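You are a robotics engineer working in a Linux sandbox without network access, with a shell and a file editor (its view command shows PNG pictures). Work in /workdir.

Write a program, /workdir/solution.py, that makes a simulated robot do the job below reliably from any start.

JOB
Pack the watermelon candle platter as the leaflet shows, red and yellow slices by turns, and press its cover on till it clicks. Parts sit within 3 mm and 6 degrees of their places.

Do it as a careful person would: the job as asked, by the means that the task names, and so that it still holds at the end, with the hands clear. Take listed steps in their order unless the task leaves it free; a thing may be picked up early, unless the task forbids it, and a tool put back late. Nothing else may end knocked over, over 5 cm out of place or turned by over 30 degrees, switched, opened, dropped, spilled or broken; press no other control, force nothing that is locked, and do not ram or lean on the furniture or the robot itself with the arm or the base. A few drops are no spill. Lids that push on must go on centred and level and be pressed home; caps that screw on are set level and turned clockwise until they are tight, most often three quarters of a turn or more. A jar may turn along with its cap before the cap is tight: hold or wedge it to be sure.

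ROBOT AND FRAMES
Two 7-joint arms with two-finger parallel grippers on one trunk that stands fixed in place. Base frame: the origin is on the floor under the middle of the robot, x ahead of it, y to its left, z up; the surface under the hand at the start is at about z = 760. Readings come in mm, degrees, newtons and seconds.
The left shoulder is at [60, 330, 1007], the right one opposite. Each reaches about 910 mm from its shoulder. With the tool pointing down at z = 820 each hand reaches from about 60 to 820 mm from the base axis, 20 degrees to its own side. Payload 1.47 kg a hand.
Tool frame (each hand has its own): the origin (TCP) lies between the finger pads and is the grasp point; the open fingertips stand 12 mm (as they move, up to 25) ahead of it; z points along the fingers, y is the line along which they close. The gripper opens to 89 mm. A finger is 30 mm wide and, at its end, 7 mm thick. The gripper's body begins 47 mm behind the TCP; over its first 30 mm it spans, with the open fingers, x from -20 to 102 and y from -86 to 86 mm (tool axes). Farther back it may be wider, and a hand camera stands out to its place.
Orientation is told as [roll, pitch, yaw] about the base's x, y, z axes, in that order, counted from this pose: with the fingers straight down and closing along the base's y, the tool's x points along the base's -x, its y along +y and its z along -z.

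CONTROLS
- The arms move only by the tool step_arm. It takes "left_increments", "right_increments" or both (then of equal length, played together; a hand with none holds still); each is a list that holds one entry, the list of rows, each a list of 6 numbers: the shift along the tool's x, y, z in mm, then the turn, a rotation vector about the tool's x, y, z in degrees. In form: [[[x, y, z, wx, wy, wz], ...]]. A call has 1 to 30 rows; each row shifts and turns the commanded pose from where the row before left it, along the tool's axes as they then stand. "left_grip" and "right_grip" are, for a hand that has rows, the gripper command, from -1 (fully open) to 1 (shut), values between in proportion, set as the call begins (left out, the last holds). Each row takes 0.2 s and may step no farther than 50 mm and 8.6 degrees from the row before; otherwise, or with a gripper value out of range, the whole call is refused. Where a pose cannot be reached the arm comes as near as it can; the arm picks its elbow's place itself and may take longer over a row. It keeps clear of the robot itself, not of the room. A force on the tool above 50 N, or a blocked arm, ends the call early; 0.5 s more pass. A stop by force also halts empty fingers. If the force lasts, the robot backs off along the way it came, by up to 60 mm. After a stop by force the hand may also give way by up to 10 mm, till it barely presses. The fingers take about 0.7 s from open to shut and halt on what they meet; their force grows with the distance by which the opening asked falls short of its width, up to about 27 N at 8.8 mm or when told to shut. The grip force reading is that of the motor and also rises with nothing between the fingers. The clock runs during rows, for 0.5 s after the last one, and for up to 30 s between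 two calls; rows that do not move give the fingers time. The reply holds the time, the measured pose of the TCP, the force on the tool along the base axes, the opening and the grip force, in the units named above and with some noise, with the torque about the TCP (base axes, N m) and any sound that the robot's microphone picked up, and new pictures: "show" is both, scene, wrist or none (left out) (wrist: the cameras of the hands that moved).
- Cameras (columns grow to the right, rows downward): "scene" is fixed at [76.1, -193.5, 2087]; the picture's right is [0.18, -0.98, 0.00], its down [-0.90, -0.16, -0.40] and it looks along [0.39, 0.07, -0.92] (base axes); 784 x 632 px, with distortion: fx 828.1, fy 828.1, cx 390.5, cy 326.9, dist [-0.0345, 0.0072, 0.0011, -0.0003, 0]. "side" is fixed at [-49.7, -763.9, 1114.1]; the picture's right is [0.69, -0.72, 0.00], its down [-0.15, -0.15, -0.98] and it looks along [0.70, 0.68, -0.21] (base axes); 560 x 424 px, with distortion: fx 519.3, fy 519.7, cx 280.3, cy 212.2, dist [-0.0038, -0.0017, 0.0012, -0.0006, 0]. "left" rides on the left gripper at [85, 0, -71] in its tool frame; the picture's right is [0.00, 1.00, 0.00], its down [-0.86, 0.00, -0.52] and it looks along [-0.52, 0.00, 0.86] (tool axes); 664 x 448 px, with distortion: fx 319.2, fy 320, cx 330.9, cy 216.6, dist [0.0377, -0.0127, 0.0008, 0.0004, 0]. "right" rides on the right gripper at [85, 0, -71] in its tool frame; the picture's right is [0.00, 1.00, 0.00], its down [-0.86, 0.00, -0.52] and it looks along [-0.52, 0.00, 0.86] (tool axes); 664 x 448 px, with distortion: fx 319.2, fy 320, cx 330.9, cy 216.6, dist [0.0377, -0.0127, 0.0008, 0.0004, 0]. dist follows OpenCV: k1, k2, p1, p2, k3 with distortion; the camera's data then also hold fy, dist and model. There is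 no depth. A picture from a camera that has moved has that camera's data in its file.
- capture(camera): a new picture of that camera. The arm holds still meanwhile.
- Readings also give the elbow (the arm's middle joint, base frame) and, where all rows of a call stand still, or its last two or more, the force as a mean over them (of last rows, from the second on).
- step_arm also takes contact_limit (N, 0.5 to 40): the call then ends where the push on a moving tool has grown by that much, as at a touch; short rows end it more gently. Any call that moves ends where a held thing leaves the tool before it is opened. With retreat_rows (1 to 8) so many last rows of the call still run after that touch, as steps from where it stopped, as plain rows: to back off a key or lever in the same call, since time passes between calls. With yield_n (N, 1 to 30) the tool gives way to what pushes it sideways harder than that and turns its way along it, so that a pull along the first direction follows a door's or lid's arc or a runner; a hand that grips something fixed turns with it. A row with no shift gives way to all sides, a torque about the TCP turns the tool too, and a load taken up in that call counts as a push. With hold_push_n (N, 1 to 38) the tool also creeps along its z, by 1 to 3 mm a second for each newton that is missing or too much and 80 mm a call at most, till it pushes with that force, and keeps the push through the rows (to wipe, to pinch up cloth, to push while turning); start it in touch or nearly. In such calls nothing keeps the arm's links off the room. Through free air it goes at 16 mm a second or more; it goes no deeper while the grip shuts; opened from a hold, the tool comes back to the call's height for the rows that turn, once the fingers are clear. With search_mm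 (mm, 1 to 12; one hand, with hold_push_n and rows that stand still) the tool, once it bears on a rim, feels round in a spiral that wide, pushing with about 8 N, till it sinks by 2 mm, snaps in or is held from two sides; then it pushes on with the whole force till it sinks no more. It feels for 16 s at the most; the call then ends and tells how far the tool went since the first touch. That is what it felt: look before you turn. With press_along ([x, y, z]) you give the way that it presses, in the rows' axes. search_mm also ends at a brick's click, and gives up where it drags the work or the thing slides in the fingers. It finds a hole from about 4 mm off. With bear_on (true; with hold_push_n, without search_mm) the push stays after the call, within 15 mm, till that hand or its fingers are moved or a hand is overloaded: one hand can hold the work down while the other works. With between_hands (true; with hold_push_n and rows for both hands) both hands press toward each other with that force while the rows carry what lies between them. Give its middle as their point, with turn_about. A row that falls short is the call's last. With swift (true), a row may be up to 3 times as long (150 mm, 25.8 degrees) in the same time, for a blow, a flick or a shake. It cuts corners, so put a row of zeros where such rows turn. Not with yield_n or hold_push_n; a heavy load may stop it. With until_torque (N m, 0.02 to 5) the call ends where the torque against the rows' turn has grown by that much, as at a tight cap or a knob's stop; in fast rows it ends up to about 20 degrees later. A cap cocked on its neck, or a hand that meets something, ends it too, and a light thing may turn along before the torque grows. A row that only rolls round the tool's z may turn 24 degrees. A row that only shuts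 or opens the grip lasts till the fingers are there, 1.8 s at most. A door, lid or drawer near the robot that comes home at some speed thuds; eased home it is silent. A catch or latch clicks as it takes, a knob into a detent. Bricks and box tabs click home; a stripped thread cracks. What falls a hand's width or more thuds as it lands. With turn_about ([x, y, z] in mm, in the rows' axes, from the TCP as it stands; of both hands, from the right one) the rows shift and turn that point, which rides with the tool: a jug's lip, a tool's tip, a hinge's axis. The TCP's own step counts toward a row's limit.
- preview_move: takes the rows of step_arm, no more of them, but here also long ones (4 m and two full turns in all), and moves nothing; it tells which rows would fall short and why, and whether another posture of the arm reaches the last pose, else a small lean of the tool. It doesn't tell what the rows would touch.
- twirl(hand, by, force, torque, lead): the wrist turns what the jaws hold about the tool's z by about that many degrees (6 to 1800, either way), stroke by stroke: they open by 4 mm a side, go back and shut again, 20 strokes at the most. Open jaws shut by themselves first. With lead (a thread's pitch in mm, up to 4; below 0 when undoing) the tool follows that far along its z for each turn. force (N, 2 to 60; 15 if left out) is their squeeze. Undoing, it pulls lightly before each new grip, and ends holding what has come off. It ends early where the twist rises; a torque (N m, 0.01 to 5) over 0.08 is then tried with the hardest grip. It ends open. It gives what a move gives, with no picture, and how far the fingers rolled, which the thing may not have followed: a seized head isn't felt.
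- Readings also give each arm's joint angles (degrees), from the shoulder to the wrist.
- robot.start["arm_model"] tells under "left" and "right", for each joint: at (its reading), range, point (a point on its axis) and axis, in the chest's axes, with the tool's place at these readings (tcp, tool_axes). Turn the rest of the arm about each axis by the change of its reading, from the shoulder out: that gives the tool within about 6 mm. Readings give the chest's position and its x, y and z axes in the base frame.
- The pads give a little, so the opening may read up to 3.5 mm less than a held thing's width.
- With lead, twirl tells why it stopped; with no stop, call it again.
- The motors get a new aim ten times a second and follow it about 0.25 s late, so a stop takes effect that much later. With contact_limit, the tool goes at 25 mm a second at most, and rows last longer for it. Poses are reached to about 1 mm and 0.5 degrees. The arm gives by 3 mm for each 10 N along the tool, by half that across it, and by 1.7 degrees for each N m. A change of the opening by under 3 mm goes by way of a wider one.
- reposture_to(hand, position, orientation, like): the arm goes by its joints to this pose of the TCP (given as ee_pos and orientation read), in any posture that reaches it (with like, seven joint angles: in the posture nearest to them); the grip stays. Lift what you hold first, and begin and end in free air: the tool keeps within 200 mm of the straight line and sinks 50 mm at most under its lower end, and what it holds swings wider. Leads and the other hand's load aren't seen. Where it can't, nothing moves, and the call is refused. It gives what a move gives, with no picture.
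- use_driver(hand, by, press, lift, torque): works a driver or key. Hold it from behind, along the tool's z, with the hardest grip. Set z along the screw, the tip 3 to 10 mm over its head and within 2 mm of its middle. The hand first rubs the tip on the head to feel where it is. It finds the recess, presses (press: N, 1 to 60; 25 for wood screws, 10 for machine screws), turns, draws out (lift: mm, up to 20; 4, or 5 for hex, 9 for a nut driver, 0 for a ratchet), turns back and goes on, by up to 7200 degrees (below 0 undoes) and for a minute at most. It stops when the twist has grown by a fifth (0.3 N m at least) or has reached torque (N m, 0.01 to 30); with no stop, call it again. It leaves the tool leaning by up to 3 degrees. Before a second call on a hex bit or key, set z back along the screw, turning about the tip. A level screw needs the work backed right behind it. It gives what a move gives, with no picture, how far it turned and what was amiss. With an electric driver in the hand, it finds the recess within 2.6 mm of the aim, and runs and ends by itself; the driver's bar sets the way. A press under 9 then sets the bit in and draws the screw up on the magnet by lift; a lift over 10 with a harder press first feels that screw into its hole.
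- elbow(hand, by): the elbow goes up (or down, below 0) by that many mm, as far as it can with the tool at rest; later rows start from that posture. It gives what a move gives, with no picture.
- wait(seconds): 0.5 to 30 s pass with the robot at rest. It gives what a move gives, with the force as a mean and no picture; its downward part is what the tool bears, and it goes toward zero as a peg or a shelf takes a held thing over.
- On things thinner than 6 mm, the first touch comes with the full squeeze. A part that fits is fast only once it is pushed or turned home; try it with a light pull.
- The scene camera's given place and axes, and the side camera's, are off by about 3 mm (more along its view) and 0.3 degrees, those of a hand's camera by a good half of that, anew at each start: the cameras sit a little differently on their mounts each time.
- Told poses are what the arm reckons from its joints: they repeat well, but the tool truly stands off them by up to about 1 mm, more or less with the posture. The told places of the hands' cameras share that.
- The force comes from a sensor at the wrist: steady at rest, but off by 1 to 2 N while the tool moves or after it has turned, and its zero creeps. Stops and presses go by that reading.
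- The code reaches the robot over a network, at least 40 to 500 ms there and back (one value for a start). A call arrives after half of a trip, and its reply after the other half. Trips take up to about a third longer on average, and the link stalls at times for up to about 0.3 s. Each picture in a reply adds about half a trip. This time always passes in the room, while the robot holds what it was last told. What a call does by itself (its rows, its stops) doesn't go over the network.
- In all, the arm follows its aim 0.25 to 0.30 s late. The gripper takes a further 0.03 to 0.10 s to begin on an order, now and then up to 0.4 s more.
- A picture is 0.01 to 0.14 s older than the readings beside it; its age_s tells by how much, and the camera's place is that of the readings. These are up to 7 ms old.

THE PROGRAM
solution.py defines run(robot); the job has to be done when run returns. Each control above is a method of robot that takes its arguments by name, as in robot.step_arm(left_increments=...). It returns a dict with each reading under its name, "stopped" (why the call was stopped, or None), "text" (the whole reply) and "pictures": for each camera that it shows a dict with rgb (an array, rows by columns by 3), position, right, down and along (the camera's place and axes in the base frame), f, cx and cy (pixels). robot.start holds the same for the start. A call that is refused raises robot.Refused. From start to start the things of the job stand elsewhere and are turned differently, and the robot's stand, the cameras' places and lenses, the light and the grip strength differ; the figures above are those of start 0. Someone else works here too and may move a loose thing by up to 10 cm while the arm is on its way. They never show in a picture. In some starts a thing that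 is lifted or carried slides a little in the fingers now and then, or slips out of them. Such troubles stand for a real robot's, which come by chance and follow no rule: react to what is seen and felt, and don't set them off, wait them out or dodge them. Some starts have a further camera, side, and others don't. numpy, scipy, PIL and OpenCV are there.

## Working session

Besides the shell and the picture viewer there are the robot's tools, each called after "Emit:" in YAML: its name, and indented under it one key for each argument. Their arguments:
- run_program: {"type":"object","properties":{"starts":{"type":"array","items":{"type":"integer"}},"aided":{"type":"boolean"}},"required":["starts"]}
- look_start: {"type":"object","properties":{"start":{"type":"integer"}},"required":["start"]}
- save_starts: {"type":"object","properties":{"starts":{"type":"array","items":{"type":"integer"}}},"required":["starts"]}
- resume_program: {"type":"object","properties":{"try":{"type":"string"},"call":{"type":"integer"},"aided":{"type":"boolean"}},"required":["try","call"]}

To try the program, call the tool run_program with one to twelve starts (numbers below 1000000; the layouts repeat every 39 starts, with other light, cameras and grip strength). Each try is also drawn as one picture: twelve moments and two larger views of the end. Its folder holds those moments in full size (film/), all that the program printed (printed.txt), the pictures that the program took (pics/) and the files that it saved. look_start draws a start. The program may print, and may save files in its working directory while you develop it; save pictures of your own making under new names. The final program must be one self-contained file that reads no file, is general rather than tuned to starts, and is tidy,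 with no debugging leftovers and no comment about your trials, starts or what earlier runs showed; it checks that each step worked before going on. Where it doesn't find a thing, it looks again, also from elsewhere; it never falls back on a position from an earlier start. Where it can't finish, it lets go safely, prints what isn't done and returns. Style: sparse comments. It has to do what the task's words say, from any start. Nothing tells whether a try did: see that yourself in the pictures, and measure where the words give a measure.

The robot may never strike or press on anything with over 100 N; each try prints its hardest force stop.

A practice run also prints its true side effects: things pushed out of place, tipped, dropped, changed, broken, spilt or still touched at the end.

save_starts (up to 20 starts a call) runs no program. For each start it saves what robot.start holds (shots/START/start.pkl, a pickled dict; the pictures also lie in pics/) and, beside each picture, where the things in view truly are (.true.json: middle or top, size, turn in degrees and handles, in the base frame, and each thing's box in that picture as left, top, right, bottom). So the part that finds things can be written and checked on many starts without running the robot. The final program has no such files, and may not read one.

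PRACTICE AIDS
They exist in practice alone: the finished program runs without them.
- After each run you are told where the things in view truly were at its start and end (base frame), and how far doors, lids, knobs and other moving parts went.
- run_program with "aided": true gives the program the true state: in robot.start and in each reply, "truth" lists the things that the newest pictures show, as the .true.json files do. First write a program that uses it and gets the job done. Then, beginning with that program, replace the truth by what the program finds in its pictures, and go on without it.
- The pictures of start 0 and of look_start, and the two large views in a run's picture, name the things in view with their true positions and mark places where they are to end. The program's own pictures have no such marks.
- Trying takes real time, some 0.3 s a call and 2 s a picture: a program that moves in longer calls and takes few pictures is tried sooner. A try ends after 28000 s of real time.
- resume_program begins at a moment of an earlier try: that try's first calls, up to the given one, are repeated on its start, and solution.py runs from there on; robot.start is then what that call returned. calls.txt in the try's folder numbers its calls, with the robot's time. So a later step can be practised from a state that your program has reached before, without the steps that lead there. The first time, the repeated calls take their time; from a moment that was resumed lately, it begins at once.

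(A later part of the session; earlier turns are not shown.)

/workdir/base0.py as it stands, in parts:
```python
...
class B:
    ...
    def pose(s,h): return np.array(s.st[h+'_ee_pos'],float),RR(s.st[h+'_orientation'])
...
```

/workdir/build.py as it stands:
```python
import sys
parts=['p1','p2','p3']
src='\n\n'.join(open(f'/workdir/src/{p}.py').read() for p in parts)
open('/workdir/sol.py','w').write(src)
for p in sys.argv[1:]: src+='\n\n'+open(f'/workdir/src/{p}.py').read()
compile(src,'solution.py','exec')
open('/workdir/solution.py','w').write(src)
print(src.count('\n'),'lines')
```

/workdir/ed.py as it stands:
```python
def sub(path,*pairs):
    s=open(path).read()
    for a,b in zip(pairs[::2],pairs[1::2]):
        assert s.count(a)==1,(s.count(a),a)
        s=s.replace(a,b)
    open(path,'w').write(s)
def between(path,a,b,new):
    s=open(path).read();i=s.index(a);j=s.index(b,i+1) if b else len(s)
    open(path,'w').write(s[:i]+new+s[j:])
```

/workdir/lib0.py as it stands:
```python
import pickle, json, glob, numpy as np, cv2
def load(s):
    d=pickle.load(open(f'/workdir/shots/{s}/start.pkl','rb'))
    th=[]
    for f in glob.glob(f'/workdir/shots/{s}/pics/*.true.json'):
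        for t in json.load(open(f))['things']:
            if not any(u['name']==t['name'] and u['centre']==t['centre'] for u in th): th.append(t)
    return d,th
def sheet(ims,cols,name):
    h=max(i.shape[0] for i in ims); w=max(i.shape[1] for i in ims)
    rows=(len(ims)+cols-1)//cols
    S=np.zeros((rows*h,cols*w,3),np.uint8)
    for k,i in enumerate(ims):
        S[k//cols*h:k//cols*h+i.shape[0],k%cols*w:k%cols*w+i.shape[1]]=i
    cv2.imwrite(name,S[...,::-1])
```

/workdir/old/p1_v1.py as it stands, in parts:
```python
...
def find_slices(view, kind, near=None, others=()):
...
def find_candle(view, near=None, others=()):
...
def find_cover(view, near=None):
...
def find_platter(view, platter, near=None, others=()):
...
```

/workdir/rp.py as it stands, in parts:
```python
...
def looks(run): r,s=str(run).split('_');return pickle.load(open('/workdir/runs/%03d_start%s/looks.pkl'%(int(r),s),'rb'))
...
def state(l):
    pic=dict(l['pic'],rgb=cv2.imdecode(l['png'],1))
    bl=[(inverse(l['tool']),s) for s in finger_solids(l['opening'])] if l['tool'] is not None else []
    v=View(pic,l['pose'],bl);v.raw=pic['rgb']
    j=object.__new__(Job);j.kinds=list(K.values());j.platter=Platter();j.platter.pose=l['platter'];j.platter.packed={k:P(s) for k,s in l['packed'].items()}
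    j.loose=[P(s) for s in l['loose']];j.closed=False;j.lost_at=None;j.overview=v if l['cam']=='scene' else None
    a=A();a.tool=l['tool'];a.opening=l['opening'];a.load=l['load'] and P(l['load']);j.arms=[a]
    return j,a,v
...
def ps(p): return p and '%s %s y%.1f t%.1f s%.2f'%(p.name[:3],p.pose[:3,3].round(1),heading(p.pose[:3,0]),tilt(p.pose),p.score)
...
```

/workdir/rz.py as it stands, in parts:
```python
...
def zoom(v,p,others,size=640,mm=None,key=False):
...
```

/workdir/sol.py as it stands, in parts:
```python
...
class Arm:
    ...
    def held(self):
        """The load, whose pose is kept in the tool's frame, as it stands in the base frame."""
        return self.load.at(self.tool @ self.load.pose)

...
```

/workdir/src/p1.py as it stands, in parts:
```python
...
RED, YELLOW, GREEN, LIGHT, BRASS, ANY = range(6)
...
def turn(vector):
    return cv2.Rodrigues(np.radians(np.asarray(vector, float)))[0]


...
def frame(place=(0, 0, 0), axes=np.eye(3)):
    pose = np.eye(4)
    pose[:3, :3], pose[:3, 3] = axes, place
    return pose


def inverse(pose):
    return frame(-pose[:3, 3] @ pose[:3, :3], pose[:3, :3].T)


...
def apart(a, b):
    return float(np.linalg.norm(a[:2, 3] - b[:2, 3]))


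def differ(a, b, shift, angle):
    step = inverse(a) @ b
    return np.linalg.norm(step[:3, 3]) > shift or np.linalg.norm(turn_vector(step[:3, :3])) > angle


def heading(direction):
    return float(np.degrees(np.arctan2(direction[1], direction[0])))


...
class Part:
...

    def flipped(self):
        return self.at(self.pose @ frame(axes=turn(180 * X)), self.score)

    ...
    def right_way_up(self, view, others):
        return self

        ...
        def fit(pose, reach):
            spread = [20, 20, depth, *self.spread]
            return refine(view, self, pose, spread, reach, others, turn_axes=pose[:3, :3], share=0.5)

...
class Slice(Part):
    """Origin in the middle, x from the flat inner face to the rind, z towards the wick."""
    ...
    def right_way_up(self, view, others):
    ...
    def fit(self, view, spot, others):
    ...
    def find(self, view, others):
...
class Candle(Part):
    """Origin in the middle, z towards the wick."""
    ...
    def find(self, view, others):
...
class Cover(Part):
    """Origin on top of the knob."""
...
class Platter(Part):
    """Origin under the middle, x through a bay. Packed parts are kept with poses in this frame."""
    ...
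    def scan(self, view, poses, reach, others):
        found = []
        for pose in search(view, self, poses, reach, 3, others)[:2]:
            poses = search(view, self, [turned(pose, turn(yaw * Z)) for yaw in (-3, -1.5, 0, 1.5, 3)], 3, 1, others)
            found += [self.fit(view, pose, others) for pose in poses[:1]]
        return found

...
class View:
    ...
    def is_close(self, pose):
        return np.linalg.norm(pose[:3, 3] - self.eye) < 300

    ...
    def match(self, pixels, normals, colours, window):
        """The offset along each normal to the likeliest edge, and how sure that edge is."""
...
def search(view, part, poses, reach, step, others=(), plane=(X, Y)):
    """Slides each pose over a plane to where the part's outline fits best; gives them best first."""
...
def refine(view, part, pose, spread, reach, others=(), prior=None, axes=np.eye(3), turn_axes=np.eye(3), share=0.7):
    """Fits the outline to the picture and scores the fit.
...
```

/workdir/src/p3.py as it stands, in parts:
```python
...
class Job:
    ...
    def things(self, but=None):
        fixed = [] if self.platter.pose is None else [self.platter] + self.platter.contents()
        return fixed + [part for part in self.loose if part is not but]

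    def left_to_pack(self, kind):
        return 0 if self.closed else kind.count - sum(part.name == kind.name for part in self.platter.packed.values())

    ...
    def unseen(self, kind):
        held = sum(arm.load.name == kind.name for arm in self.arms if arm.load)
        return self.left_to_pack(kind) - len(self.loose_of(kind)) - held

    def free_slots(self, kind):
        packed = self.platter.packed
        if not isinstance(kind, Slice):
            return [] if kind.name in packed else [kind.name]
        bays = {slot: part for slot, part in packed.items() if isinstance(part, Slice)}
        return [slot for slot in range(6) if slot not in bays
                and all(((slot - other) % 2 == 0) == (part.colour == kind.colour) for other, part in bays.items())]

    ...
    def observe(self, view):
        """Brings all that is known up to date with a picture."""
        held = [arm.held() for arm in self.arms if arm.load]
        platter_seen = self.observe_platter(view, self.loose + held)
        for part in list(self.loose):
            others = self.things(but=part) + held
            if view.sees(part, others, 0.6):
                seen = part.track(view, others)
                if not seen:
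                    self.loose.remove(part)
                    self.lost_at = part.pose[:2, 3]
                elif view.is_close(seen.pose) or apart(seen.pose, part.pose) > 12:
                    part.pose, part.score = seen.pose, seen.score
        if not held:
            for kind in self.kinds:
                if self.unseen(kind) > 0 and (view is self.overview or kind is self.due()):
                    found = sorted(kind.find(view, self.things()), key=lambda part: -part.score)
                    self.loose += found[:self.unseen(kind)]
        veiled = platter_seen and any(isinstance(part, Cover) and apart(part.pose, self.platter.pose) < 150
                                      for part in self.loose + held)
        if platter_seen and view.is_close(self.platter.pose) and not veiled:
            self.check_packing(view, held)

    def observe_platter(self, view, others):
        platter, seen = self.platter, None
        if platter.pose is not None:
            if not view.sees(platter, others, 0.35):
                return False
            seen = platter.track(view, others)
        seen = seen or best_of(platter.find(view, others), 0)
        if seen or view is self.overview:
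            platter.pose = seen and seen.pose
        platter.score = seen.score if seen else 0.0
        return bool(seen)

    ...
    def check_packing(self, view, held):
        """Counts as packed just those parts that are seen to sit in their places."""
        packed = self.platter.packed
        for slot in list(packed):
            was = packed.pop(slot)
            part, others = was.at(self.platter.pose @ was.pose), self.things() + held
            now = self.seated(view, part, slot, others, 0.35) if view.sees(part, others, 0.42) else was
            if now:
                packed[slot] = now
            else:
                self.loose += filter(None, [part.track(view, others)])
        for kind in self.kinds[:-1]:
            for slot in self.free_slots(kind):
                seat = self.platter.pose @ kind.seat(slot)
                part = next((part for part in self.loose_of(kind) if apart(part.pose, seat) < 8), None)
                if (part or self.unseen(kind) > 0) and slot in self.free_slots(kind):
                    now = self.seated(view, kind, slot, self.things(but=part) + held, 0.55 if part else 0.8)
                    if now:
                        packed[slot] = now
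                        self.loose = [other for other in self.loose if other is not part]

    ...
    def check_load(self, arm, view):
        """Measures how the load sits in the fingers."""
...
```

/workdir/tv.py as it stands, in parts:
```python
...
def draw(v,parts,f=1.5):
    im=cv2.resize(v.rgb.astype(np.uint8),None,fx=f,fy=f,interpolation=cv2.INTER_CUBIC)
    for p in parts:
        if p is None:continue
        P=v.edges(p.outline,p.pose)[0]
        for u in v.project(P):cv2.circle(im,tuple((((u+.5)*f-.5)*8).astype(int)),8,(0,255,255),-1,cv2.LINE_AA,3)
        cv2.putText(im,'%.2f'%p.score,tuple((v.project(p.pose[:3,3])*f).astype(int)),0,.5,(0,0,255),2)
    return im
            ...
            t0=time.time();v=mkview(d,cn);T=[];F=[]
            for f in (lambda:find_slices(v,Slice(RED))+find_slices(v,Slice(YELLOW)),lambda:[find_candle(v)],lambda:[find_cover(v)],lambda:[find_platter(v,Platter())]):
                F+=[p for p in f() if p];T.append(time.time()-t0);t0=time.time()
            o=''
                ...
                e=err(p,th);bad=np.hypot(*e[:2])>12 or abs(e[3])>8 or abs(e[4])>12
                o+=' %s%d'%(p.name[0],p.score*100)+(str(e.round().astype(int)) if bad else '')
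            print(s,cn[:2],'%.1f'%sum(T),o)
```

```bash
cd /workdir && export OMP_NUM_THREADS=1 OPENBLAS_NUM_THREADS=1 && python3 - <<'EOF'
from ed import *
sub('tv.py','''            for f in (lambda:find_slices(v,Slice(RED))+find_slices(v,Slice(YELLOW)),lambda:[find_candle(v)],lambda:[find_cover(v)],lambda:[find_platter(v,Platter())]):
                F+=[p for p in f() if p];''','''            for k in (Platter(),Slice(RED),Slice(YELLOW),Candle(),Cover()):
                F+=sorted(k.find(v,F),key=lambda p:-p.score)[:3 if isinstance(k,Slice) else 1];''',
"o+=' %s%d'%(p.name[0],p.score*100)+(str(e.round().astype(int)) if bad else '')","o+=(' %s%d'%(p.name[0],p.score*100)+str(e.round().astype(int)) if bad else '')",
"print(s,cn[:2],'%.1f'%sum(T),o)","o and print(s,cn[:2],'%.1f'%sum(T),o)")
EOF
(python3 tv.py 'range(0,20)' scene,right > o1.txt &  python3 tv.py 'range(20,39)' scene,right > o2.txt; wait; cat o1.txt o2.txt)
cat > t9.py <<'EOF'
from rz import *
l=looks('7_0')[31];j,a,v=state(l);j.check_load(a,v);print(list(j.platter.packed),ps(j.platter));j.observe(v);print(list(j.platter.packed),ps(j.platter),[ps(p) for p in j.loose])
k=j.kinds[1]
for s in j.free_slots(k):
    seat=j.platter.pose@k.seat(s);lv=refine(v,k,seat,[2,2,.1,.05,.05,30],3,j.things()+[a.held()],share=.4);print(s,ps(lv),seat[:3,3],heading(seat[:3,0]),ps(lv.right_way_up(v,j.things()+[a.held()])))
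sheet([draw(v,[j.platter,a.held()],1.5)],1,'v/a.png')
EOF
python3 t9.py
```

```text
3 sc 5.6  r76[ -4  12 -13  -1   5]
7 sc 5.0  r79[ 7  3 -6 -3 15]
9 sc 3.9  r79[  5  11 -12   1   9]
12 sc 2.1  r74[-11   8  -3   0  15]
13 sc 3.5  c100[  3 -12  -8   0   2]
17 sc 4.0  r79[  9  14 -12  -1   7] y89[ 4 12 -5  1  2]
21 sc 6.6  c81[135 -68   1   0   1]
23 sc 5.4  r77[ 9  3 -6  3 13]
24 sc 4.8  c100[ 10 -12 -10   0   1]
28 sc 4.1  y63[ 24   3   2 -43 114]
35 sc 5.9  r78[ 5 -3 -5 -1 17]
[5, 3, 1, 4] pla [ 639.8 -105.2  759.9] y25.7 t0.0 s0.00
[5, 3, 1, 4] pla [ 642.7 -106.7  759.1] y-95.4 t0.2 s0.68 ['whi [ 501.2 -326.8  783.4] y-0.0 t0.6 s1.00', 'cov [ 658.4 -341.6  846.4] y-0.0 t1.3 s1.00', 'yel [608.4  51.6 784.4] y120.3 t0.7 s0.98']
0 yel [ 640.  -153.3  789.2] y-94.2 t0.2 s0.99 [ 638.23 -152.84  789.1 ] -95.43755668134341 yel [ 640.  -153.3  789.2] y-94.2 t0.2 s0.99
2 yel [685.  -87.  789.3] y27.5 t0.2 s0.00 [684.72 -87.51 789.25] 24.56245216750497 yel [685.  -87.  789.3] y27.5 t0.2 s0.00
```

View /workdir/v/a.png

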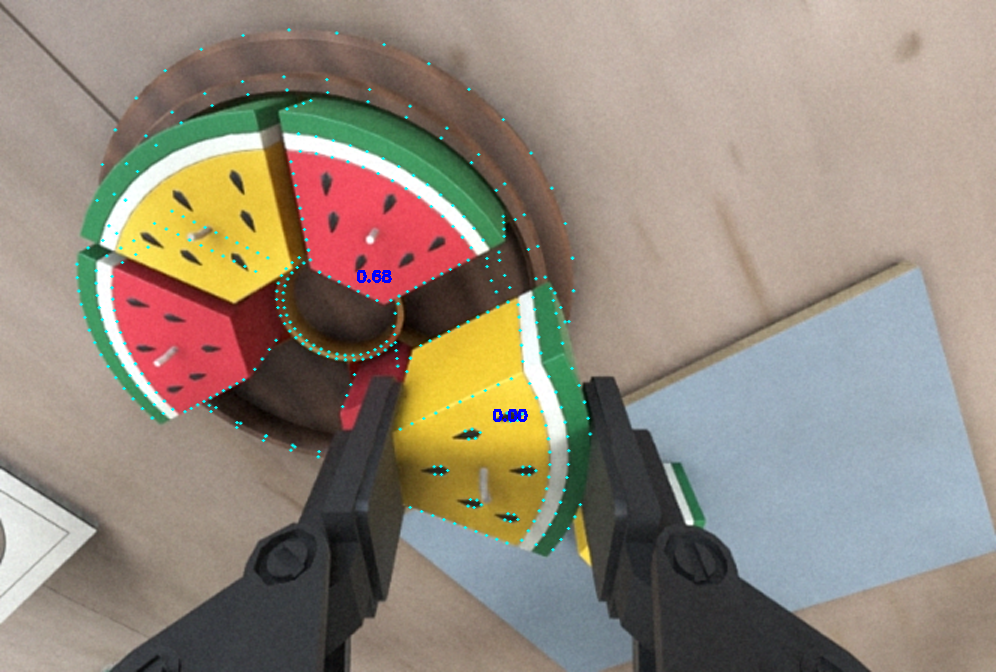

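```bash
cd /workdir && export OMP_NUM_THREADS=1 OPENBLAS_NUM_THREADS=1 && cat > t9.py <<'EOF'
from rz import *
l=looks('7_0')[31];j,a,v=state(l);j.check_load(a,v);o=j.loose+[a.held()];p=j.platter
f=p.fit(v,p.pose,o);print(ps(f));s=p.scan(v,[p.pose],15,o);print([ps(x) for x in s])
g=p.fit(v,frame([643.7,-106.5,759.5],turn(25*Z)),o);print(ps(g))
print({k:(inverse(q.seat(k))@q.pose)[:3,3] for k,q in p.packed.items()})
sheet([zoom(v,x,o,600) for x in (f,s[0],g)],3,'v/a.png')
EOF
python3 t9.py
```

```text
pla [ 641.1 -106.6  759.2] y25.4 t0.0 s0.46
['pla [ 641.2 -106.6  759.1] y25.3 t0.0 s0.46']
pla [ 643.  -106.8  759.2] y25.6 t0.1 s0.52
{5: array([0.52, 0.16, 2.35]), 3: array([ 0.21, -1.  ,  0.42]), 1: array([-0.12, -0.36,  0.97]), 4: array([-0.22,  0.29,  2.3 ])}
```

View /workdir/v/a.png

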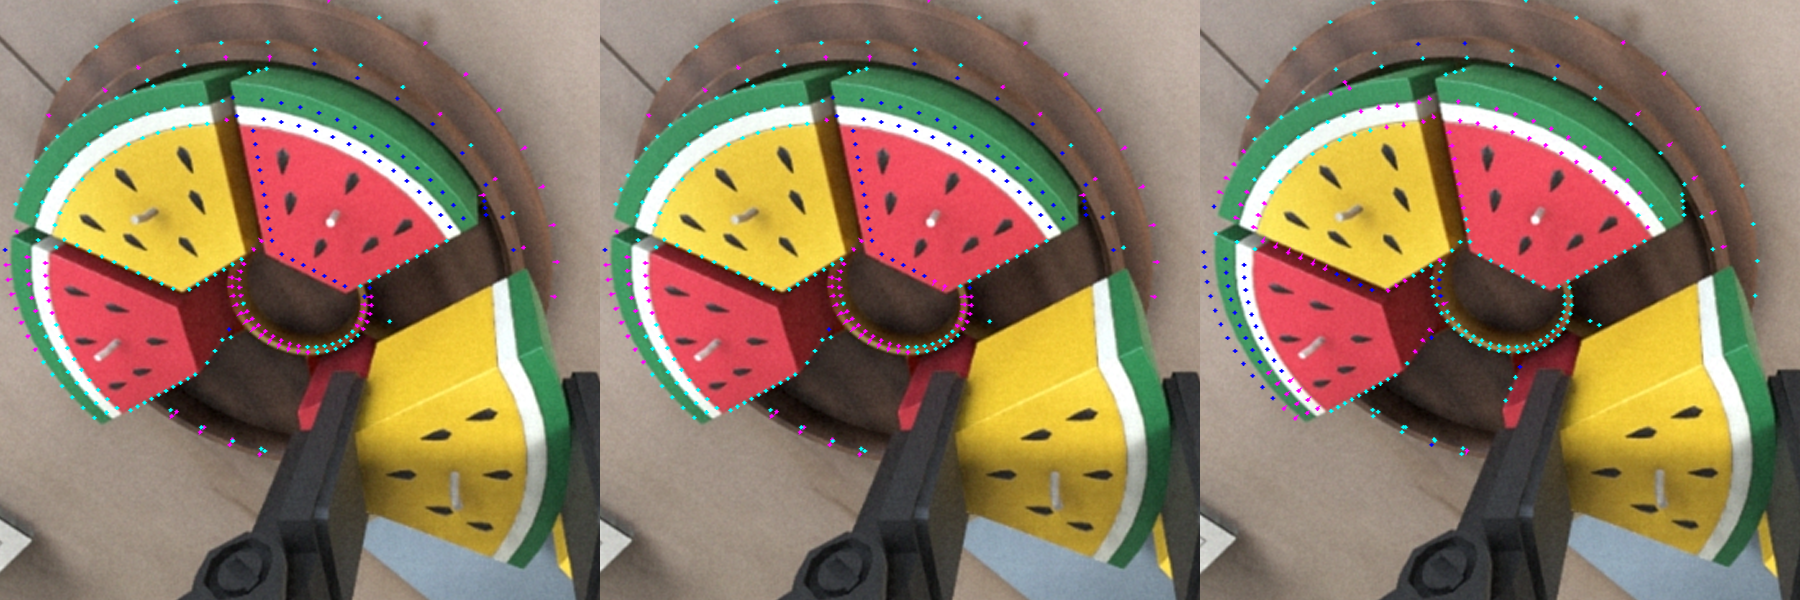

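```bash
cd /workdir && cat > e1.py <<'EOF'
from ed import *
P='src/p3.py'
sub(P,'''                elif view.is_close(seen.pose) or apart(seen.pose, part.pose) > 12:
                    part.pose, part.score = seen.pose, seen.score
''','''                else:
                    part.update(seen, view)
''','''        if seen or view is self.overview:
            platter.pose = seen and seen.pose
        platter.score = seen.score if seen else 0.0
''','''        if seen:
            platter.update(seen, view)
        elif view is self.overview:
            platter.pose = None
''','''        platter, seen = self.platter, None
''','''        platter, seen = self.platter, None
        platter.score = 0.0
''',
'if (part or self.unseen(kind) > 0) and slot in','if self.left_to_pack(kind) and slot in')
P='src/p1.py'
sub(P,'''    def flipped(self):''','''    def update(self, seen, view):
        """Takes over a new sighting, unless it is a distant one that only confirms what is known."""
        self.score = seen.score
        if self.pose is None or view.is_close(seen.pose) or differ(self.pose, seen.pose, 14, 14):
            self.pose = seen.pose

    def flipped(self):''')
EOF
python3 e1.py; python3 build.py dev; cat > sm <<'EOF'
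#!/bin/bash
# sm RUN: compact story of each try
for d in /workdir/runs/$(printf %03d $1)_start${2:-*}; do echo "== $(basename $d) $(tail -1 $d/log.txt)"
python3 - $d/log.txt <<'PY'
import sys,re
o='';n=0;look=0
for l in open(sys.argv[1]):
    if l.startswith('  #'):
        n=int(l.split()[0][1:])
        if 'preview' in l:o+=' pv#%d'%n
        if 'REFUSED' in l:o+=' REF#%d'%n
        m=re.search(r'heard: ([\w ,]+)',l)
        if m:o+=' <%s>'%m[1]
        if 'force on the tool' in l:o+=' t'
    if l.startswith('LOOK'):look=int(l.split()[1])
    m=re.match(r'PLAN (\w).* t([\d.]+) s[\d.]+ (\w)\w+ lean (\d+).*slot (\w)',l)
    if m:o+=' %s%s%s>%s'%(m[1],m[3].upper(),m[4],m[5])+('(t%d)'%float(m[2]) if float(m[2])>8 else '')
    m=re.match(r'LOAD .* shift \[(.*)\] turn \[(.*)\] s(.*)',l)
    if m:
        a,b=([float(x) for x in g.split()] for g in m.groups()[:2])
        if max(map(abs,a))>2 or max(map(abs,b))>2.5 or float(m[3])<.7:o+=' {L%d %s %s %s}'%(look+1,a,b,m[3])
    if l.startswith('SETBACK'):o+=' [#%d L%d %s]'%(n,look,l[8:60].strip())
    if l.startswith('SURVEY'):o+=' S'
print(o[:900])
PY
done
EOF
chmod +x sm
```

```text
1458 lines
```

Emit:
run_program:
  starts: [37,4,42,45,56,62,69,77,55,71]
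  aided: true

```text
start 37: the program ran to its end; ended at 368 s after 199 calls; force stops 0; side effects: none; picture: runs/010_start37/film.png
truly, at the start (base frame, mm): round gift platter middle [608.0, -87.0, 772.0], turned -82.0 degrees; round white candle middle [438.0, -339.0, 778.0], turned -90.0 degrees; red slice candle middle [481.0, 238.0, 785.0], turned -144.0 degrees; yellow slice candle middle [464.0, 38.0, 782.0], turned -174.0 degrees; red slice candle middle [721.0, 71.0, 785.0], turned -68.0 degrees; yellow slice candle middle [602.0, 191.0, 785.0], turned 92.0 degrees; red slice candle middle [595.0, 97.0, 785.0], turned -82.0 degrees; yellow slice candle middle [720.0, 215.0, 785.0], turned -14.0 degrees; clear platter cover middle [657.0, -313.0, 813.0], turned -93.0 degrees; slice candle board middle [598.0, 144.0, 764.0], turned -94.0 degrees; platter cover board middle [617.0, -311.0, 764.0], turned -93.0 degrees
truly, at the end (base frame, mm): round gift platter middle [608.0, -87.0, 772.0], turned -82.0 degrees; round white candle middle [437.0, -338.0, 778.0], turned -91.0 degrees; red slice candle middle [565.0, -70.0, 790.0], turned 158.0 degrees; yellow slice candle middle [651.0, -104.0, 790.0], turned -22.0 degrees; red slice candle middle [615.0, -133.0, 790.0], turned -81.0 degrees; yellow slice candle middle [602.0, -41.0, 790.0], turned 97.0 degrees; red slice candle middle [645.0, -59.0, 790.0], turned 39.0 degrees; yellow slice candle middle [571.0, -116.0, 790.0], turned -142.0 degrees; clear platter cover middle [657.0, -313.0, 813.0], turned -93.0 degrees; kitchen scale tare button middle [464.0, 675.0, 779.0], slid to -0.0 (shut 0.0, open 2.0); sponge middle [525.0, -730.0, 776.0]; kitchen scale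 middle [550.0, 730.0, 769.0], turned -90.0 degrees
truly, parts that move: kitchen scale tare button slides from 0 (shut) to 2 (open) mm: -0 at the start, -0 to -0 on the way, -0 at the end
Setback: there is no free spot for the white candle
Setback: there is no free spot for the white candle
Setback: there is no free spot for the white candle
Setback: there is no free spot for the white candle
Setback: there is no free spot for the white candle
Setback: there is no free spot for the white candle
Setback: there is no free spot for the white candle
Setback: there is no free spot for the white candle
Setback: there is no free spot for the white candle
Setback: there is no free spot for the white candle
Setback: there is no free spot for the white candle
Setback: there is no free spot for the white candle
Setback: there is no free spot for the white candle
Setback: there is no free spot for the white candle
Setback: there is no free spot for the white candle
Setback: there is no free spot for the white candle
Setback: there is no free spot for the white candle
Setback: there is no free spot for the white candle
Setback: there is no free spot for the white candle
Setback: there is no free spot for the white candle
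Setback: there is no free spot for the white candle
Setback: there is no free spot for the white candle
Setback: there is no free spot for the white candle
Setback: there is no free spot for the white candle
Not done: 1 x white candle, 1 x cover

start 4: the program ran to its end; ended at 373 s after 203 calls; force stops 0; side effects: none; picture: runs/010_start4/film.png
truly, at the start (base frame, mm): round gift platter middle [691.0, -82.0, 772.0], turned -85.0 degrees; round white candle middle [530.0, -324.0, 796.0], turned 173.0 degrees; red slice candle middle [540.0, 268.0, 783.0], turned 2.0 degrees; yellow slice candle middle [562.0, 160.0, 785.0], turned -36.0 degrees; red slice candle middle [770.0, 105.0, 785.0], turned 11.0 degrees; yellow slice candle middle [621.0, 301.0, 780.0], turned -166.0 degrees; red slice candle middle [667.0, 152.0, 785.0], turned 108.0 degrees; yellow slice candle middle [756.0, 270.0, 785.0], turned -156.0 degrees; clear platter cover middle [658.0, -309.0, 813.0], turned -86.0 degrees; slice candle board middle [684.0, 178.0, 764.0], turned -82.0 degrees; platter cover board middle [618.0, -311.0, 764.0], turned -86.0 degrees
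truly, at the end (base frame, mm): round gift platter middle [691.0, -82.0, 772.0], turned -85.0 degrees; round white candle middle [691.0, -83.0, 801.0], turned 177.0 degrees; red slice candle middle [694.0, -129.0, 790.0], turned -85.0 degrees; yellow slice candle middle [733.0, -103.0, 790.0], turned -26.0 degrees; red slice candle middle [729.0, -56.0, 790.0], turned 34.0 degrees; yellow slice candle middle [687.0, -36.0, 790.0], turned 94.0 degrees; red slice candle middle [649.0, -62.0, 790.0], turned 156.0 degrees; yellow slice candle middle [653.0, -108.0, 790.0], turned -146.0 degrees; clear platter cover middle [691.0, -82.0, 819.0], turned -83.0 degrees; kitchen scale tare button middle [514.0, 675.0, 779.0], slid to -0.0 (shut 0.0, open 2.0); sponge middle [575.0, -730.0, 776.0]; kitchen scale middle [600.0, 730.0, 769.0], turned -90.0 degrees
truly, parts that move: kitchen scale tare button slides from 0 (shut) to 2 (open) mm: -0 at the start, -0 to -0 on the way, -0 at the end
Setback: the yellow slice slipped out of the fingers
Setback: the yellow slice did not go into its place
The platter is packed and its cover has clicked on.

start 42: the program ran to its end; ended at 295 s after 166 calls; force stops 0; side effects: none; picture: runs/010_start42/film.png
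truly, at the start (base frame, mm): round gift platter middle [658.0, 30.0, 772.0], turned -61.0 degrees; round white candle middle [457.0, -219.0, 796.0], turned 31.0 degrees; red slice candle middle [498.0, 368.0, 785.0], turned -125.0 degrees; yellow slice candle middle [469.0, 205.0, 785.0], turned 0.0 degrees; red slice candle middle [672.0, 227.0, 785.0], turned -98.0 degrees; yellow slice candle middle [586.0, 321.0, 785.0], turned 96.0 degrees; red slice candle middle [587.0, 227.0, 785.0], turned -78.0 degrees; yellow slice candle middle [714.0, 364.0, 785.0], turned -110.0 degrees; clear platter cover middle [646.0, -221.0, 813.0], turned -56.0 degrees; platter cover board middle [578.0, -236.0, 764.0], turned -89.0 degrees; slice candle board middle [586.0, 274.0, 764.0], turned -90.0 degrees
truly, at the end (base frame, mm): round gift platter middle [658.0, 30.0, 772.0], turned -61.0 degrees; round white candle middle [659.0, 31.0, 801.0], turned -178.0 degrees; red slice candle middle [705.0, 30.0, 790.0], turned -2.0 degrees; yellow slice candle middle [681.0, -10.0, 790.0], turned -61.0 degrees; red slice candle middle [636.0, 71.0, 790.0], turned 119.0 degrees; yellow slice candle middle [683.0, 70.0, 790.0], turned 58.0 degrees; red slice candle middle [635.0, -10.0, 790.0], turned -121.0 degrees; yellow slice candle middle [612.0, 32.0, 790.0], turned 178.0 degrees; clear platter cover middle [658.0, 30.0, 819.0], turned -27.0 degrees; kitchen scale tare button middle [464.0, 775.0, 779.0], slid to -0.0 (shut 0.0, open 2.0)
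truly, parts that move: kitchen scale tare button slides from 0 (shut) to 2 (open) mm: -0 at the start, -0 to -0 on the way, -0 at the end
Setback: the white candle has shifted too far in the fingers
The platter is packed and its cover has clicked on.

start 45: the program ran to its end; ended at 310 s after 146 calls; force stops 0; side effects: none; picture: runs/010_start45/film.png
truly, at the start (base frame, mm): round gift platter middle [697.0, -131.0, 772.0], turned -84.0 degrees; round white candle middle [540.0, -354.0, 796.0], turned -62.0 degrees; red slice candle middle [524.0, 226.0, 783.0], turned 72.0 degrees; yellow slice candle middle [466.0, 64.0, 778.0], turned -63.0 degrees; red slice candle middle [750.0, 25.0, 783.0], turned 133.0 degrees; yellow slice candle middle [645.0, 173.0, 785.0], turned -31.0 degrees; red slice candle middle [623.0, 78.0, 785.0], turned -74.0 degrees; yellow slice candle middle [752.0, 165.0, 784.0], turned -64.0 degrees; clear platter cover middle [683.0, -372.0, 813.0], turned 85.0 degrees; platter cover board middle [622.0, -365.0, 764.0], turned -98.0 degrees; slice candle board middle [620.0, 125.0, 764.0], turned -86.0 degrees
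truly, at the end (base frame, mm): round gift platter middle [697.0, -131.0, 772.0], turned -84.0 degrees; round white candle middle [697.0, -130.0, 801.0], turned -57.0 degrees; red slice candle middle [735.0, -103.0, 790.0], turned 36.0 degrees; yellow slice candle middle [693.0, -84.0, 790.0], turned 95.0 degrees; red slice candle middle [654.0, -111.0, 790.0], turned 156.0 degrees; yellow slice candle middle [740.0, -149.0, 790.0], turned -24.0 degrees; red slice candle middle [702.0, -177.0, 790.0], turned -83.0 degrees; yellow slice candle middle [660.0, -158.0, 790.0], turned -144.0 degrees; clear platter cover middle [697.0, -131.0, 819.0], turned 91.0 degrees; kitchen scale tare button middle [514.0, 625.0, 779.0], slid to -0.0 (shut 0.0, open 2.0); kitchen scale middle [600.0, 680.0, 769.0], turned -90.0 degrees; platter cover board middle [622.0, -365.0, 764.0], turned -98.0 degrees; sponge middle [575.0, -780.0, 776.0]
truly, parts that move: kitchen scale tare button slides from 0 (shut) to 2 (open) mm: -0 at the start, -0 to -0 on the way, -0 at the end
The platter is packed and its cover has clicked on.

start 56: the program ran to its end; ended at 257 s after 141 calls; force stops 0; side effects: none; picture: runs/010_start56/film.png
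truly, at the start (base frame, mm): round gift platter middle [649.0, -31.0, 772.0], turned -92.0 degrees; round white candle middle [478.0, -206.0, 796.0], turned -72.0 degrees; red slice candle middle [553.0, 337.0, 782.0], turned 120.0 degrees; yellow slice candle middle [470.0, 178.0, 785.0], turned -18.0 degrees; red slice candle middle [723.0, 169.0, 785.0], turned -128.0 degrees; yellow slice candle middle [617.0, 241.0, 785.0], turned 79.0 degrees; red slice candle middle [595.0, 173.0, 785.0], turned -78.0 degrees; yellow slice candle middle [692.0, 335.0, 782.0], turned -62.0 degrees; clear platter cover middle [635.0, -248.0, 813.0], turned -43.0 degrees; platter cover board middle [583.0, -282.0, 764.0], turned -96.0 degrees; slice candle board middle [595.0, 220.0, 764.0], turned -90.0 degrees
truly, at the end (base frame, mm): round gift platter middle [649.0, -31.0, 772.0], turned -92.0 degrees; round white candle middle [649.0, -32.0, 801.0], turned -73.0 degrees; red slice candle middle [690.0, -9.0, 790.0], turned 28.0 degrees; yellow slice candle middle [689.0, -55.0, 790.0], turned -31.0 degrees; red slice candle middle [648.0, -78.0, 790.0], turned -92.0 degrees; yellow slice candle middle [651.0, 15.0, 790.0], turned 87.0 degrees; red slice candle middle [610.0, -6.0, 790.0], turned 148.0 degrees; yellow slice candle middle [608.0, -53.0, 790.0], turned -152.0 degrees; clear platter cover middle [649.0, -31.0, 819.0], turned -15.0 degrees; kitchen scale tare button middle [464.0, 725.0, 779.0], slid to -0.0 (shut 0.0, open 2.0); sponge middle [525.0, -680.0, 776.0]; kitchen scale middle [550.0, 780.0, 769.0], turned -90.0 degrees; platter cover board middle [583.0, -282.0, 764.0], turned -96.0 degrees
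truly, parts that move: kitchen scale tare button slides from 0 (shut) to 2 (open) mm: -0 at the start, -0 to -0 on the way, -0 at the end
The platter is packed and its cover has clicked on.

start 62: the program ran to its end; ended at 347 s after 182 calls; force stops 0; side effects: none; picture: runs/010_start62/film.png
truly, at the start (base frame, mm): round gift platter middle [638.0, -89.0, 772.0], turned 173.0 degrees; round white candle middle [471.0, -375.0, 796.0], turned -105.0 degrees; red slice candle middle [472.0, 241.0, 785.0], turned -89.0 degrees; yellow slice candle middle [506.0, 73.0, 785.0], turned 152.0 degrees; red slice candle middle [707.0, 86.0, 784.0], turned -117.0 degrees; yellow slice candle middle [588.0, 218.0, 785.0], turned 107.0 degrees; red slice candle middle [606.0, 126.0, 785.0], turned -67.0 degrees; yellow slice candle middle [712.0, 251.0, 785.0], turned 82.0 degrees; clear platter cover middle [628.0, -328.0, 813.0], turned -100.0 degrees; slice candle board middle [597.0, 172.0, 764.0], turned -79.0 degrees; platter cover board middle [572.0, -330.0, 764.0], turned -91.0 degrees
truly, at the end (base frame, mm): round gift platter middle [638.0, -88.0, 772.0], turned 173.0 degrees; round white candle middle [638.0, -89.0, 801.0], turned -82.0 degrees; red slice candle middle [621.0, -45.0, 790.0], turned 113.0 degrees; yellow slice candle middle [666.0, -51.0, 790.0], turned 53.0 degrees; red slice candle middle [611.0, -126.0, 790.0], turned -127.0 degrees; yellow slice candle middle [592.0, -82.0, 790.0], turned 172.0 degrees; red slice candle middle [685.0, -94.0, 790.0], turned -6.0 degrees; yellow slice candle middle [657.0, -132.0, 790.0], turned -67.0 degrees; clear platter cover middle [638.0, -88.0, 819.0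], turned -77.0 degrees; kitchen scale tare button middle [464.0, 675.0, 779.0], slid to -0.0 (shut 0.0, open 2.0); sponge middle [525.0, -730.0, 776.0]; kitchen scale middle [550.0, 730.0, 769.0], turned -90.0 degrees; platter cover board middle [572.0, -330.0, 764.0], turned -91.0 degrees
truly, parts that move: kitchen scale tare button slides from 0 (shut) to 2 (open) mm: -0 at the start, -0 to -0 on the way, -0 at the end
Setback: the yellow slice has shifted too far in the fingers
Setback: the yellow slice has shifted too far in the fingers
The platter is packed and its cover has clicked on.

start 69: the program ran to its end; ended at 254 s after 116 calls; force stops 0; side effects: none; picture: runs/010_start69/film.png
truly, at the start (base frame, mm): round gift platter middle [702.0, -72.0, 772.0], turned -93.0 degrees; round white candle middle [528.0, -380.0, 796.0], turned -45.0 degrees; red slice candle middle [516.0, 226.0, 785.0], turned 64.0 degrees; yellow slice candle middle [566.0, -62.0, 776.0], turned -173.0 degrees; red slice candle middle [730.0, 104.0, 783.0], turned 172.0 degrees; yellow slice candle middle [651.0, 274.0, 785.0], turned -45.0 degrees; red slice candle middle [627.0, 113.0, 785.0], turned 95.0 degrees; yellow slice candle middle [754.0, 274.0, 785.0], turned -154.0 degrees; clear platter cover middle [658.0, -315.0, 813.0], turned 87.0 degrees; slice candle board middle [628.0, 211.0, 764.0], turned -88.0 degrees; platter cover board middle [616.0, -337.0, 764.0], turned -86.0 degrees
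truly, at the end (base frame, mm): round gift platter middle [702.0, -72.0, 772.0], turned -93.0 degrees; round white candle middle [528.0, -380.0, 796.0], turned -45.0 degrees; red slice candle middle [700.0, -119.0, 790.0], turned -93.0 degrees; yellow slice candle middle [566.0, -62.0, 776.0], turned -173.0 degrees; red slice candle middle [809.0, 84.0, 776.0], turned 149.0 degrees; yellow slice candle middle [651.0, 274.0, 785.0], turned -45.0 degrees; red slice candle middle [663.0, -47.0, 790.0], turned 148.0 degrees; yellow slice candle middle [754.0, 274.0, 785.0], turned -154.0 degrees; clear platter cover middle [658.0, -315.0, 813.0], turned 87.0 degrees; kitchen scale tare button middle [514.0, 675.0, 779.0], slid to -0.0 (shut 0.0, open 2.0); sponge middle [575.0, -730.0, 776.0]; kitchen scale middle [600.0, 730.0, 769.0], turned -90.0 degrees; platter cover board middle [616.0, -337.0, 764.0], turned -86.0 degrees
truly, parts that move: kitchen scale tare button slides from 0 (shut) to 2 (open) mm: -0 at the start, -0 to -0 on the way, -0 at the end
Setback: the red slice slipped out of the fingers
Setback: the fingers met something beside the red slice
Setback: the fingers met something beside the red slice
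Setback: the fingers met something beside the red slice
Setback: the fingers met something beside the red slice
Setback: the fingers met something beside the red slice
Setback: the fingers met something beside the red slice
Not done: 1 x red slice, 3 x yellow slice, 1 x white candle, 1 x cover

start 77: the program ran to its end; ended at 486 s after 258 calls; force stops 0; side effects: none; picture: runs/010_start77/film.png
truly, at the start (base frame, mm): round gift platter middle [682.0, 64.0, 772.0], turned -89.0 degrees; round white candle middle [510.0, -178.0, 796.0], turned 110.0 degrees; red slice candle middle [511.0, 347.0, 782.0], turned 169.0 degrees; yellow slice candle middle [511.0, 256.0, 783.0], turned -58.0 degrees; red slice candle middle [750.0, 271.0, 785.0], turned 24.0 degrees; yellow slice candle middle [662.0, 440.0, 780.0], turned -131.0 degrees; red slice candle middle [650.0, 267.0, 785.0], turned -79.0 degrees; yellow slice candle middle [753.0, 387.0, 785.0], turned -167.0 degrees; clear platter cover middle [684.0, -153.0, 813.0], turned -51.0 degrees; platter cover board middle [619.0, -175.0, 764.0], turned -90.0 degrees; slice candle board middle [651.0, 314.0, 764.0], turned -91.0 degrees
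truly, at the end (base frame, mm): round gift platter middle [682.0, 64.0, 772.0], turned -89.0 degrees; round white candle middle [682.0, 65.0, 801.0], turned 141.0 degrees; red slice candle middle [683.0, 18.0, 790.0], turned -87.0 degrees; yellow slice candle middle [723.0, 41.0, 790.0], turned -29.0 degrees; red slice candle middle [722.0, 89.0, 790.0], turned 32.0 degrees; yellow slice candle middle [643.0, 40.0, 790.0], turned -149.0 degrees; red slice candle middle [641.0, 87.0, 790.0], turned 152.0 degrees; yellow slice candle middle [682.0, 111.0, 790.0], turned 91.0 degrees; clear platter cover middle [682.0, 64.0, 819.0], turned -80.0 degrees; sponge middle [575.0, -580.0, 776.0]; candle snuffer middle [607.0, -720.0, 775.0], turned 174.0 degrees
Setback: the yellow slice did not go into its place
Setback: the yellow slice did not go into its place
Setback: the yellow slice did not go into its place
The platter is packed and its cover has clicked on.

start 55: the program ran to its end; ended at 366 s after 199 calls; force stops 0; side effects: none; picture: runs/010_start55/film.png
truly, at the start (base frame, mm): round gift platter middle [557.0, 12.0, 772.0], turned -87.0 degrees; round white candle middle [323.0, -231.0, 778.0], turned -99.0 degrees; red slice candle middle [395.0, 313.0, 785.0], turned 46.0 degrees; yellow slice candle middle [398.0, 192.0, 785.0], turned 92.0 degrees; red slice candle middle [587.0, 182.0, 785.0], turned -110.0 degrees; yellow slice candle middle [506.0, 331.0, 785.0], turned 62.0 degrees; red slice candle middle [504.0, 201.0, 785.0], turned -90.0 degrees; yellow slice candle middle [622.0, 296.0, 785.0], turned 117.0 degrees; clear platter cover middle [562.0, -201.0, 813.0], turned -6.0 degrees; slice candle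 board middle [514.0, 247.0, 764.0], turned -102.0 degrees; platter cover board middle [503.0, -214.0, 764.0], turned -97.0 degrees
truly, at the end (base frame, mm): round gift platter middle [557.0, 12.0, 772.0], turned -87.0 degrees; round white candle middle [321.0, -232.0, 778.0], turned -99.0 degrees; red slice candle middle [595.0, 37.0, 790.0], turned 31.0 degrees; yellow slice candle middle [518.0, -13.0, 790.0], turned -148.0 degrees; red slice candle middle [515.0, 33.0, 790.0], turned 154.0 degrees; yellow slice candle middle [598.0, -10.0, 790.0], turned -28.0 degrees; red slice candle middle [559.0, -35.0, 790.0], turned -87.0 degrees; yellow slice candle middle [555.0, 58.0, 790.0], turned 93.0 degrees; clear platter cover middle [562.0, -201.0, 813.0], turned -6.0 degrees; sponge middle [425.0, -630.0, 776.0]; candle snuffer middle [457.0, -770.0, 775.0], turned 174.0 degrees; kitchen scale middle [450.0, 830.0, 769.0], turned -90.0 degrees; slice candle board middle [514.0, 247.0, 764.0], turned -102.0 degrees; platter cover board middle [503.0, -214.0, 764.0], turned -97.0 degrees; craft stick middle [670.0, 485.0, 761.0], turned -92.0 degrees
Setback: there is no free spot for the white candle
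Setback: there is no free spot for the white candle
Setback: there is no free spot for the white candle
Setback: there is no free spot for the white candle
Setback: there is no free spot for the white candle
Setback: there is no free spot for the white candle
Setback: there is no free spot for the white candle
Setback: there is no free spot for the white candle
Setback: there is no free spot for the white candle
Setback: there is no free spot for the white candle
Setback: there is no free spot for the white candle
Setback: there is no free spot for the white candle
Setback: there is no free spot for the white candle
Setback: there is no free spot for the white candle
Setback: there is no free spot for the white candle
Setback: there is no free spot for the white candle
Setback: there is no free spot for the white candle
Setback: there is no free spot for the white candle
Setback: there is no free spot for the white candle
Setback: there is no free spot for the white candle
Setback: there is no free spot for the white candle
Setback: there is no free spot for the white candle
Setback: there is no free spot for the white candle
Setback: there is no free spot for the white candle
Not done: 1 x white candle, 1 x cover

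start 71: the program ran to its end; ended at 294 s after 140 calls; force stops 0; side effects: none; picture: runs/010_start71/film.png
truly, at the start (base frame, mm): round gift platter middle [655.0, 84.0, 772.0], turned 84.0 degrees; round white candle middle [463.0, -188.0, 796.0], turned 24.0 degrees; red slice candle middle [436.0, 406.0, 776.0], turned -10.0 degrees; yellow slice candle middle [500.0, 202.0, 781.0], turned 107.0 degrees; red slice candle middle [712.0, 274.0, 785.0], turned 46.0 degrees; yellow slice candle middle [525.0, 402.0, 785.0], turned 80.0 degrees; red slice candle middle [580.0, 313.0, 785.0], turned 137.0 degrees; yellow slice candle middle [703.0, 431.0, 783.0], turned 46.0 degrees; clear platter cover middle [628.0, -136.0, 813.0], turned 92.0 degrees; platter cover board middle [563.0, -176.0, 764.0], turned -90.0 degrees; slice candle board middle [595.0, 320.0, 764.0], turned -90.0 degrees
truly, at the end (base frame, mm): round gift platter middle [655.0, 83.0, 772.0], turned 84.0 degrees; round white candle middle [655.0, 83.0, 801.0], turned 48.0 degrees; red slice candle middle [650.0, 37.0, 790.0], turned -96.0 degrees; yellow slice candle middle [693.0, 56.0, 790.0], turned -36.0 degrees; red slice candle middle [698.0, 102.0, 790.0], turned 23.0 degrees; yellow slice candle middle [661.0, 130.0, 790.0], turned 83.0 degrees; red slice candle middle [618.0, 112.0, 790.0], turned 144.0 degrees; yellow slice candle middle [612.0, 65.0, 790.0], turned -156.0 degrees; clear platter cover middle [655.0, 83.0, 819.0], turned 176.0 degrees; slice candle board middle [595.0, 320.0, 764.0], turned -90.0 degrees
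The platter is packed and its cover has clicked on.
```

```bash
cd /workdir && ./sm 10 | cut -c1-620
```

```text
== 010_start37 END calls 199 looks 61 cpu 19 real 445
 S rL0>3 rL0>3 rL15>5 rR0>1 yR0>0(t11) yL0>2 t yL0>4 wR90>N(t89) [#118 L34 there is no free spot for the white candle] [#118 L34 there is no free spot for the white candle] [#118 L34 there is no free spot for the white candle] [#118 L34 there is no free spot for the white candle] t S wR90>N(t89) [#133 L39 there is no free spot for the white candle] [#133 L39 there is no free spot for the white candle] [#133 L39 there is no free spot for the white candle] [#133 L39 there is no free spot for the white candle] t S wR90>N(t89) [#148 L44 there is no free spot for the white candle] [#148 L44 there is no free spot for t
== 010_start4 END calls 203 looks 62 cpu 21 real 497
 S rL30>5(t18) rL30>5(t24) {L4 [1.8, 0.1, -1.1] [0.1, -2.9, -1.3] 0.93} t t t t rL0>3 rL30>1 S yL30>2(t10) [#71 L22 the yellow slice slipped out of the fingers] S yL30>2(t11) t t t t t t [#101 L32 the yellow slice did not go into its place] t S yR0>2 yR0>0 yL30>4 wR0>w cR0>c t t {L60 [3.2, 0.3, -2.3] [1.0, -2.3, 0.3] 0.86} <snap>
== 010_start42 END calls 166 looks 48 cpu 18 real 389
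 S rL0>0 rL0>0 {L4 [4.2, 0.1, 1.0] [-0.1, -0.7, 0.0] 0.90} rL0>4 {L9 [5.1, 0.2, 1.8] [0.0, -1.9, 0.1] 0.99} rL0>2 yL0>1 yL0>3 t yR0>5 wL0>w {L35 [-1.7, 0.1, -0.6] [0.1, 23.2, -0.1] 0.91} [#119 L35 the white candle has shifted too far in the fingers] t S wL0>w cR0>c <snap>
== 010_start45 END calls 146 looks 41 cpu 13 real 374
 S rR0>5 rR15>3(t18) rL30>1(t19) pv#47 pv#49 yL30>4(t14) yR0>2(t14) yR30>0 {L29 [-1.2, 0.2, 0.2] [-0.3, -3.3, -0.3] 0.80} wR0>w cR0>c <snap>
== 010_start55 END calls 199 looks 63 cpu 19 real 453
 S rL0>1 rL0>3 rL0>5 rL0>5 t yL0>2 t yL0>0 yR0>4 wR62>N(t90) wR90>N(t88) [#118 L36 there is no free spot for the white candle] [#118 L36 there is no free spot for the white candle] [#118 L36 there is no free spot for the white candle] [#118 L36 there is no free spot for the white candle] t S wR90>N(t89) [#133 L41 there is no free spot for the white candle] [#133 L41 there is no free spot for the white candle] [#133 L41 there is no free spot for the white candle] [#133 L41 there is no free spot for the white candle] t S wR90>N(t89) [#148 L46 there is no free spot for the white candle] [#148 L46 there is no free sp
== 010_start56 END calls 141 looks 42 cpu 20 real 340
 S rL0>3 rL15>5 rL15>1(t10) yL0>2 yL0>4(t14) yR0>0 t wR0>w cR0>c <snap>
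== 010_start62 END calls 182 looks 52 cpu 20 real 433
 S rL0>2 rL0>2 rL15>4(t17) rR0>0 yR0>1 yL0>3 {L24 [-3.6, 0.0, 1.8] [-0.2, -2.0, -0.2] 0.84} [#84 L24 the yellow slice has shifted too far in the fingers] t S yL0>3 t yR0>5 {L34 [2.5, 0.2, 0.7] [-0.1, -0.5, 0.4] 0.99} [#121 L34 the yellow slice has shifted too far in the fingers] t S yR0>5 wR0>w cR0>c <snap>
== 010_start69 END calls 116 looks 33 cpu 19 real 303
 S rL15>4(t15) rL0>3 [#19 L4 the red slice slipped out of the fingers] S rR0>3 rR0>5 rR65>N t [#61 L17 the fingers met something beside the red slice] S rR65>N t [#71 L20 the fingers met something beside the red slice] S rR65>N t [#81 L23 the fingers met something beside the red slice] S rR65>N t [#91 L26 the fingers met something beside the red slice] S rR65>N t [#101 L29 the fingers met something beside the red slice] S rR65>N t [#111 L32 the fingers met something beside the red slice]
== 010_start71 END calls 140 looks 41 cpu 17 real 378
 S rL0>4 rL0>0 rL0>2 yL0>5(t13) yL0>1 yL0>3(t10) wL0>w cR25>c <snap>
== 010_start77 END calls 258 looks 79 cpu 26 real 651
 S rL0>3 t rL0>1 rL15>1 t rL15>5(t18) t yL0>2 yL0>4(t12) t yL30>N(t20) t yR42>0 t t t t t t [#127 L39 the yellow slice did not go into its place] t S yR30>0 {L44 [-0.5, -0.1, -0.6] [-0.0, -7.8, -0.4] 0.90} t t t t t t [#160 L50 the yellow slice did not go into its place] t S yR30>0 {L56 [-1.0, 0.2, 0.0] [-0.4, -3.0, -0.3] 0.83} t t t t t t [#193 L61 the yellow slice did not go into its place] t S yR30>0 wL0>w cR25>c <snap>
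```

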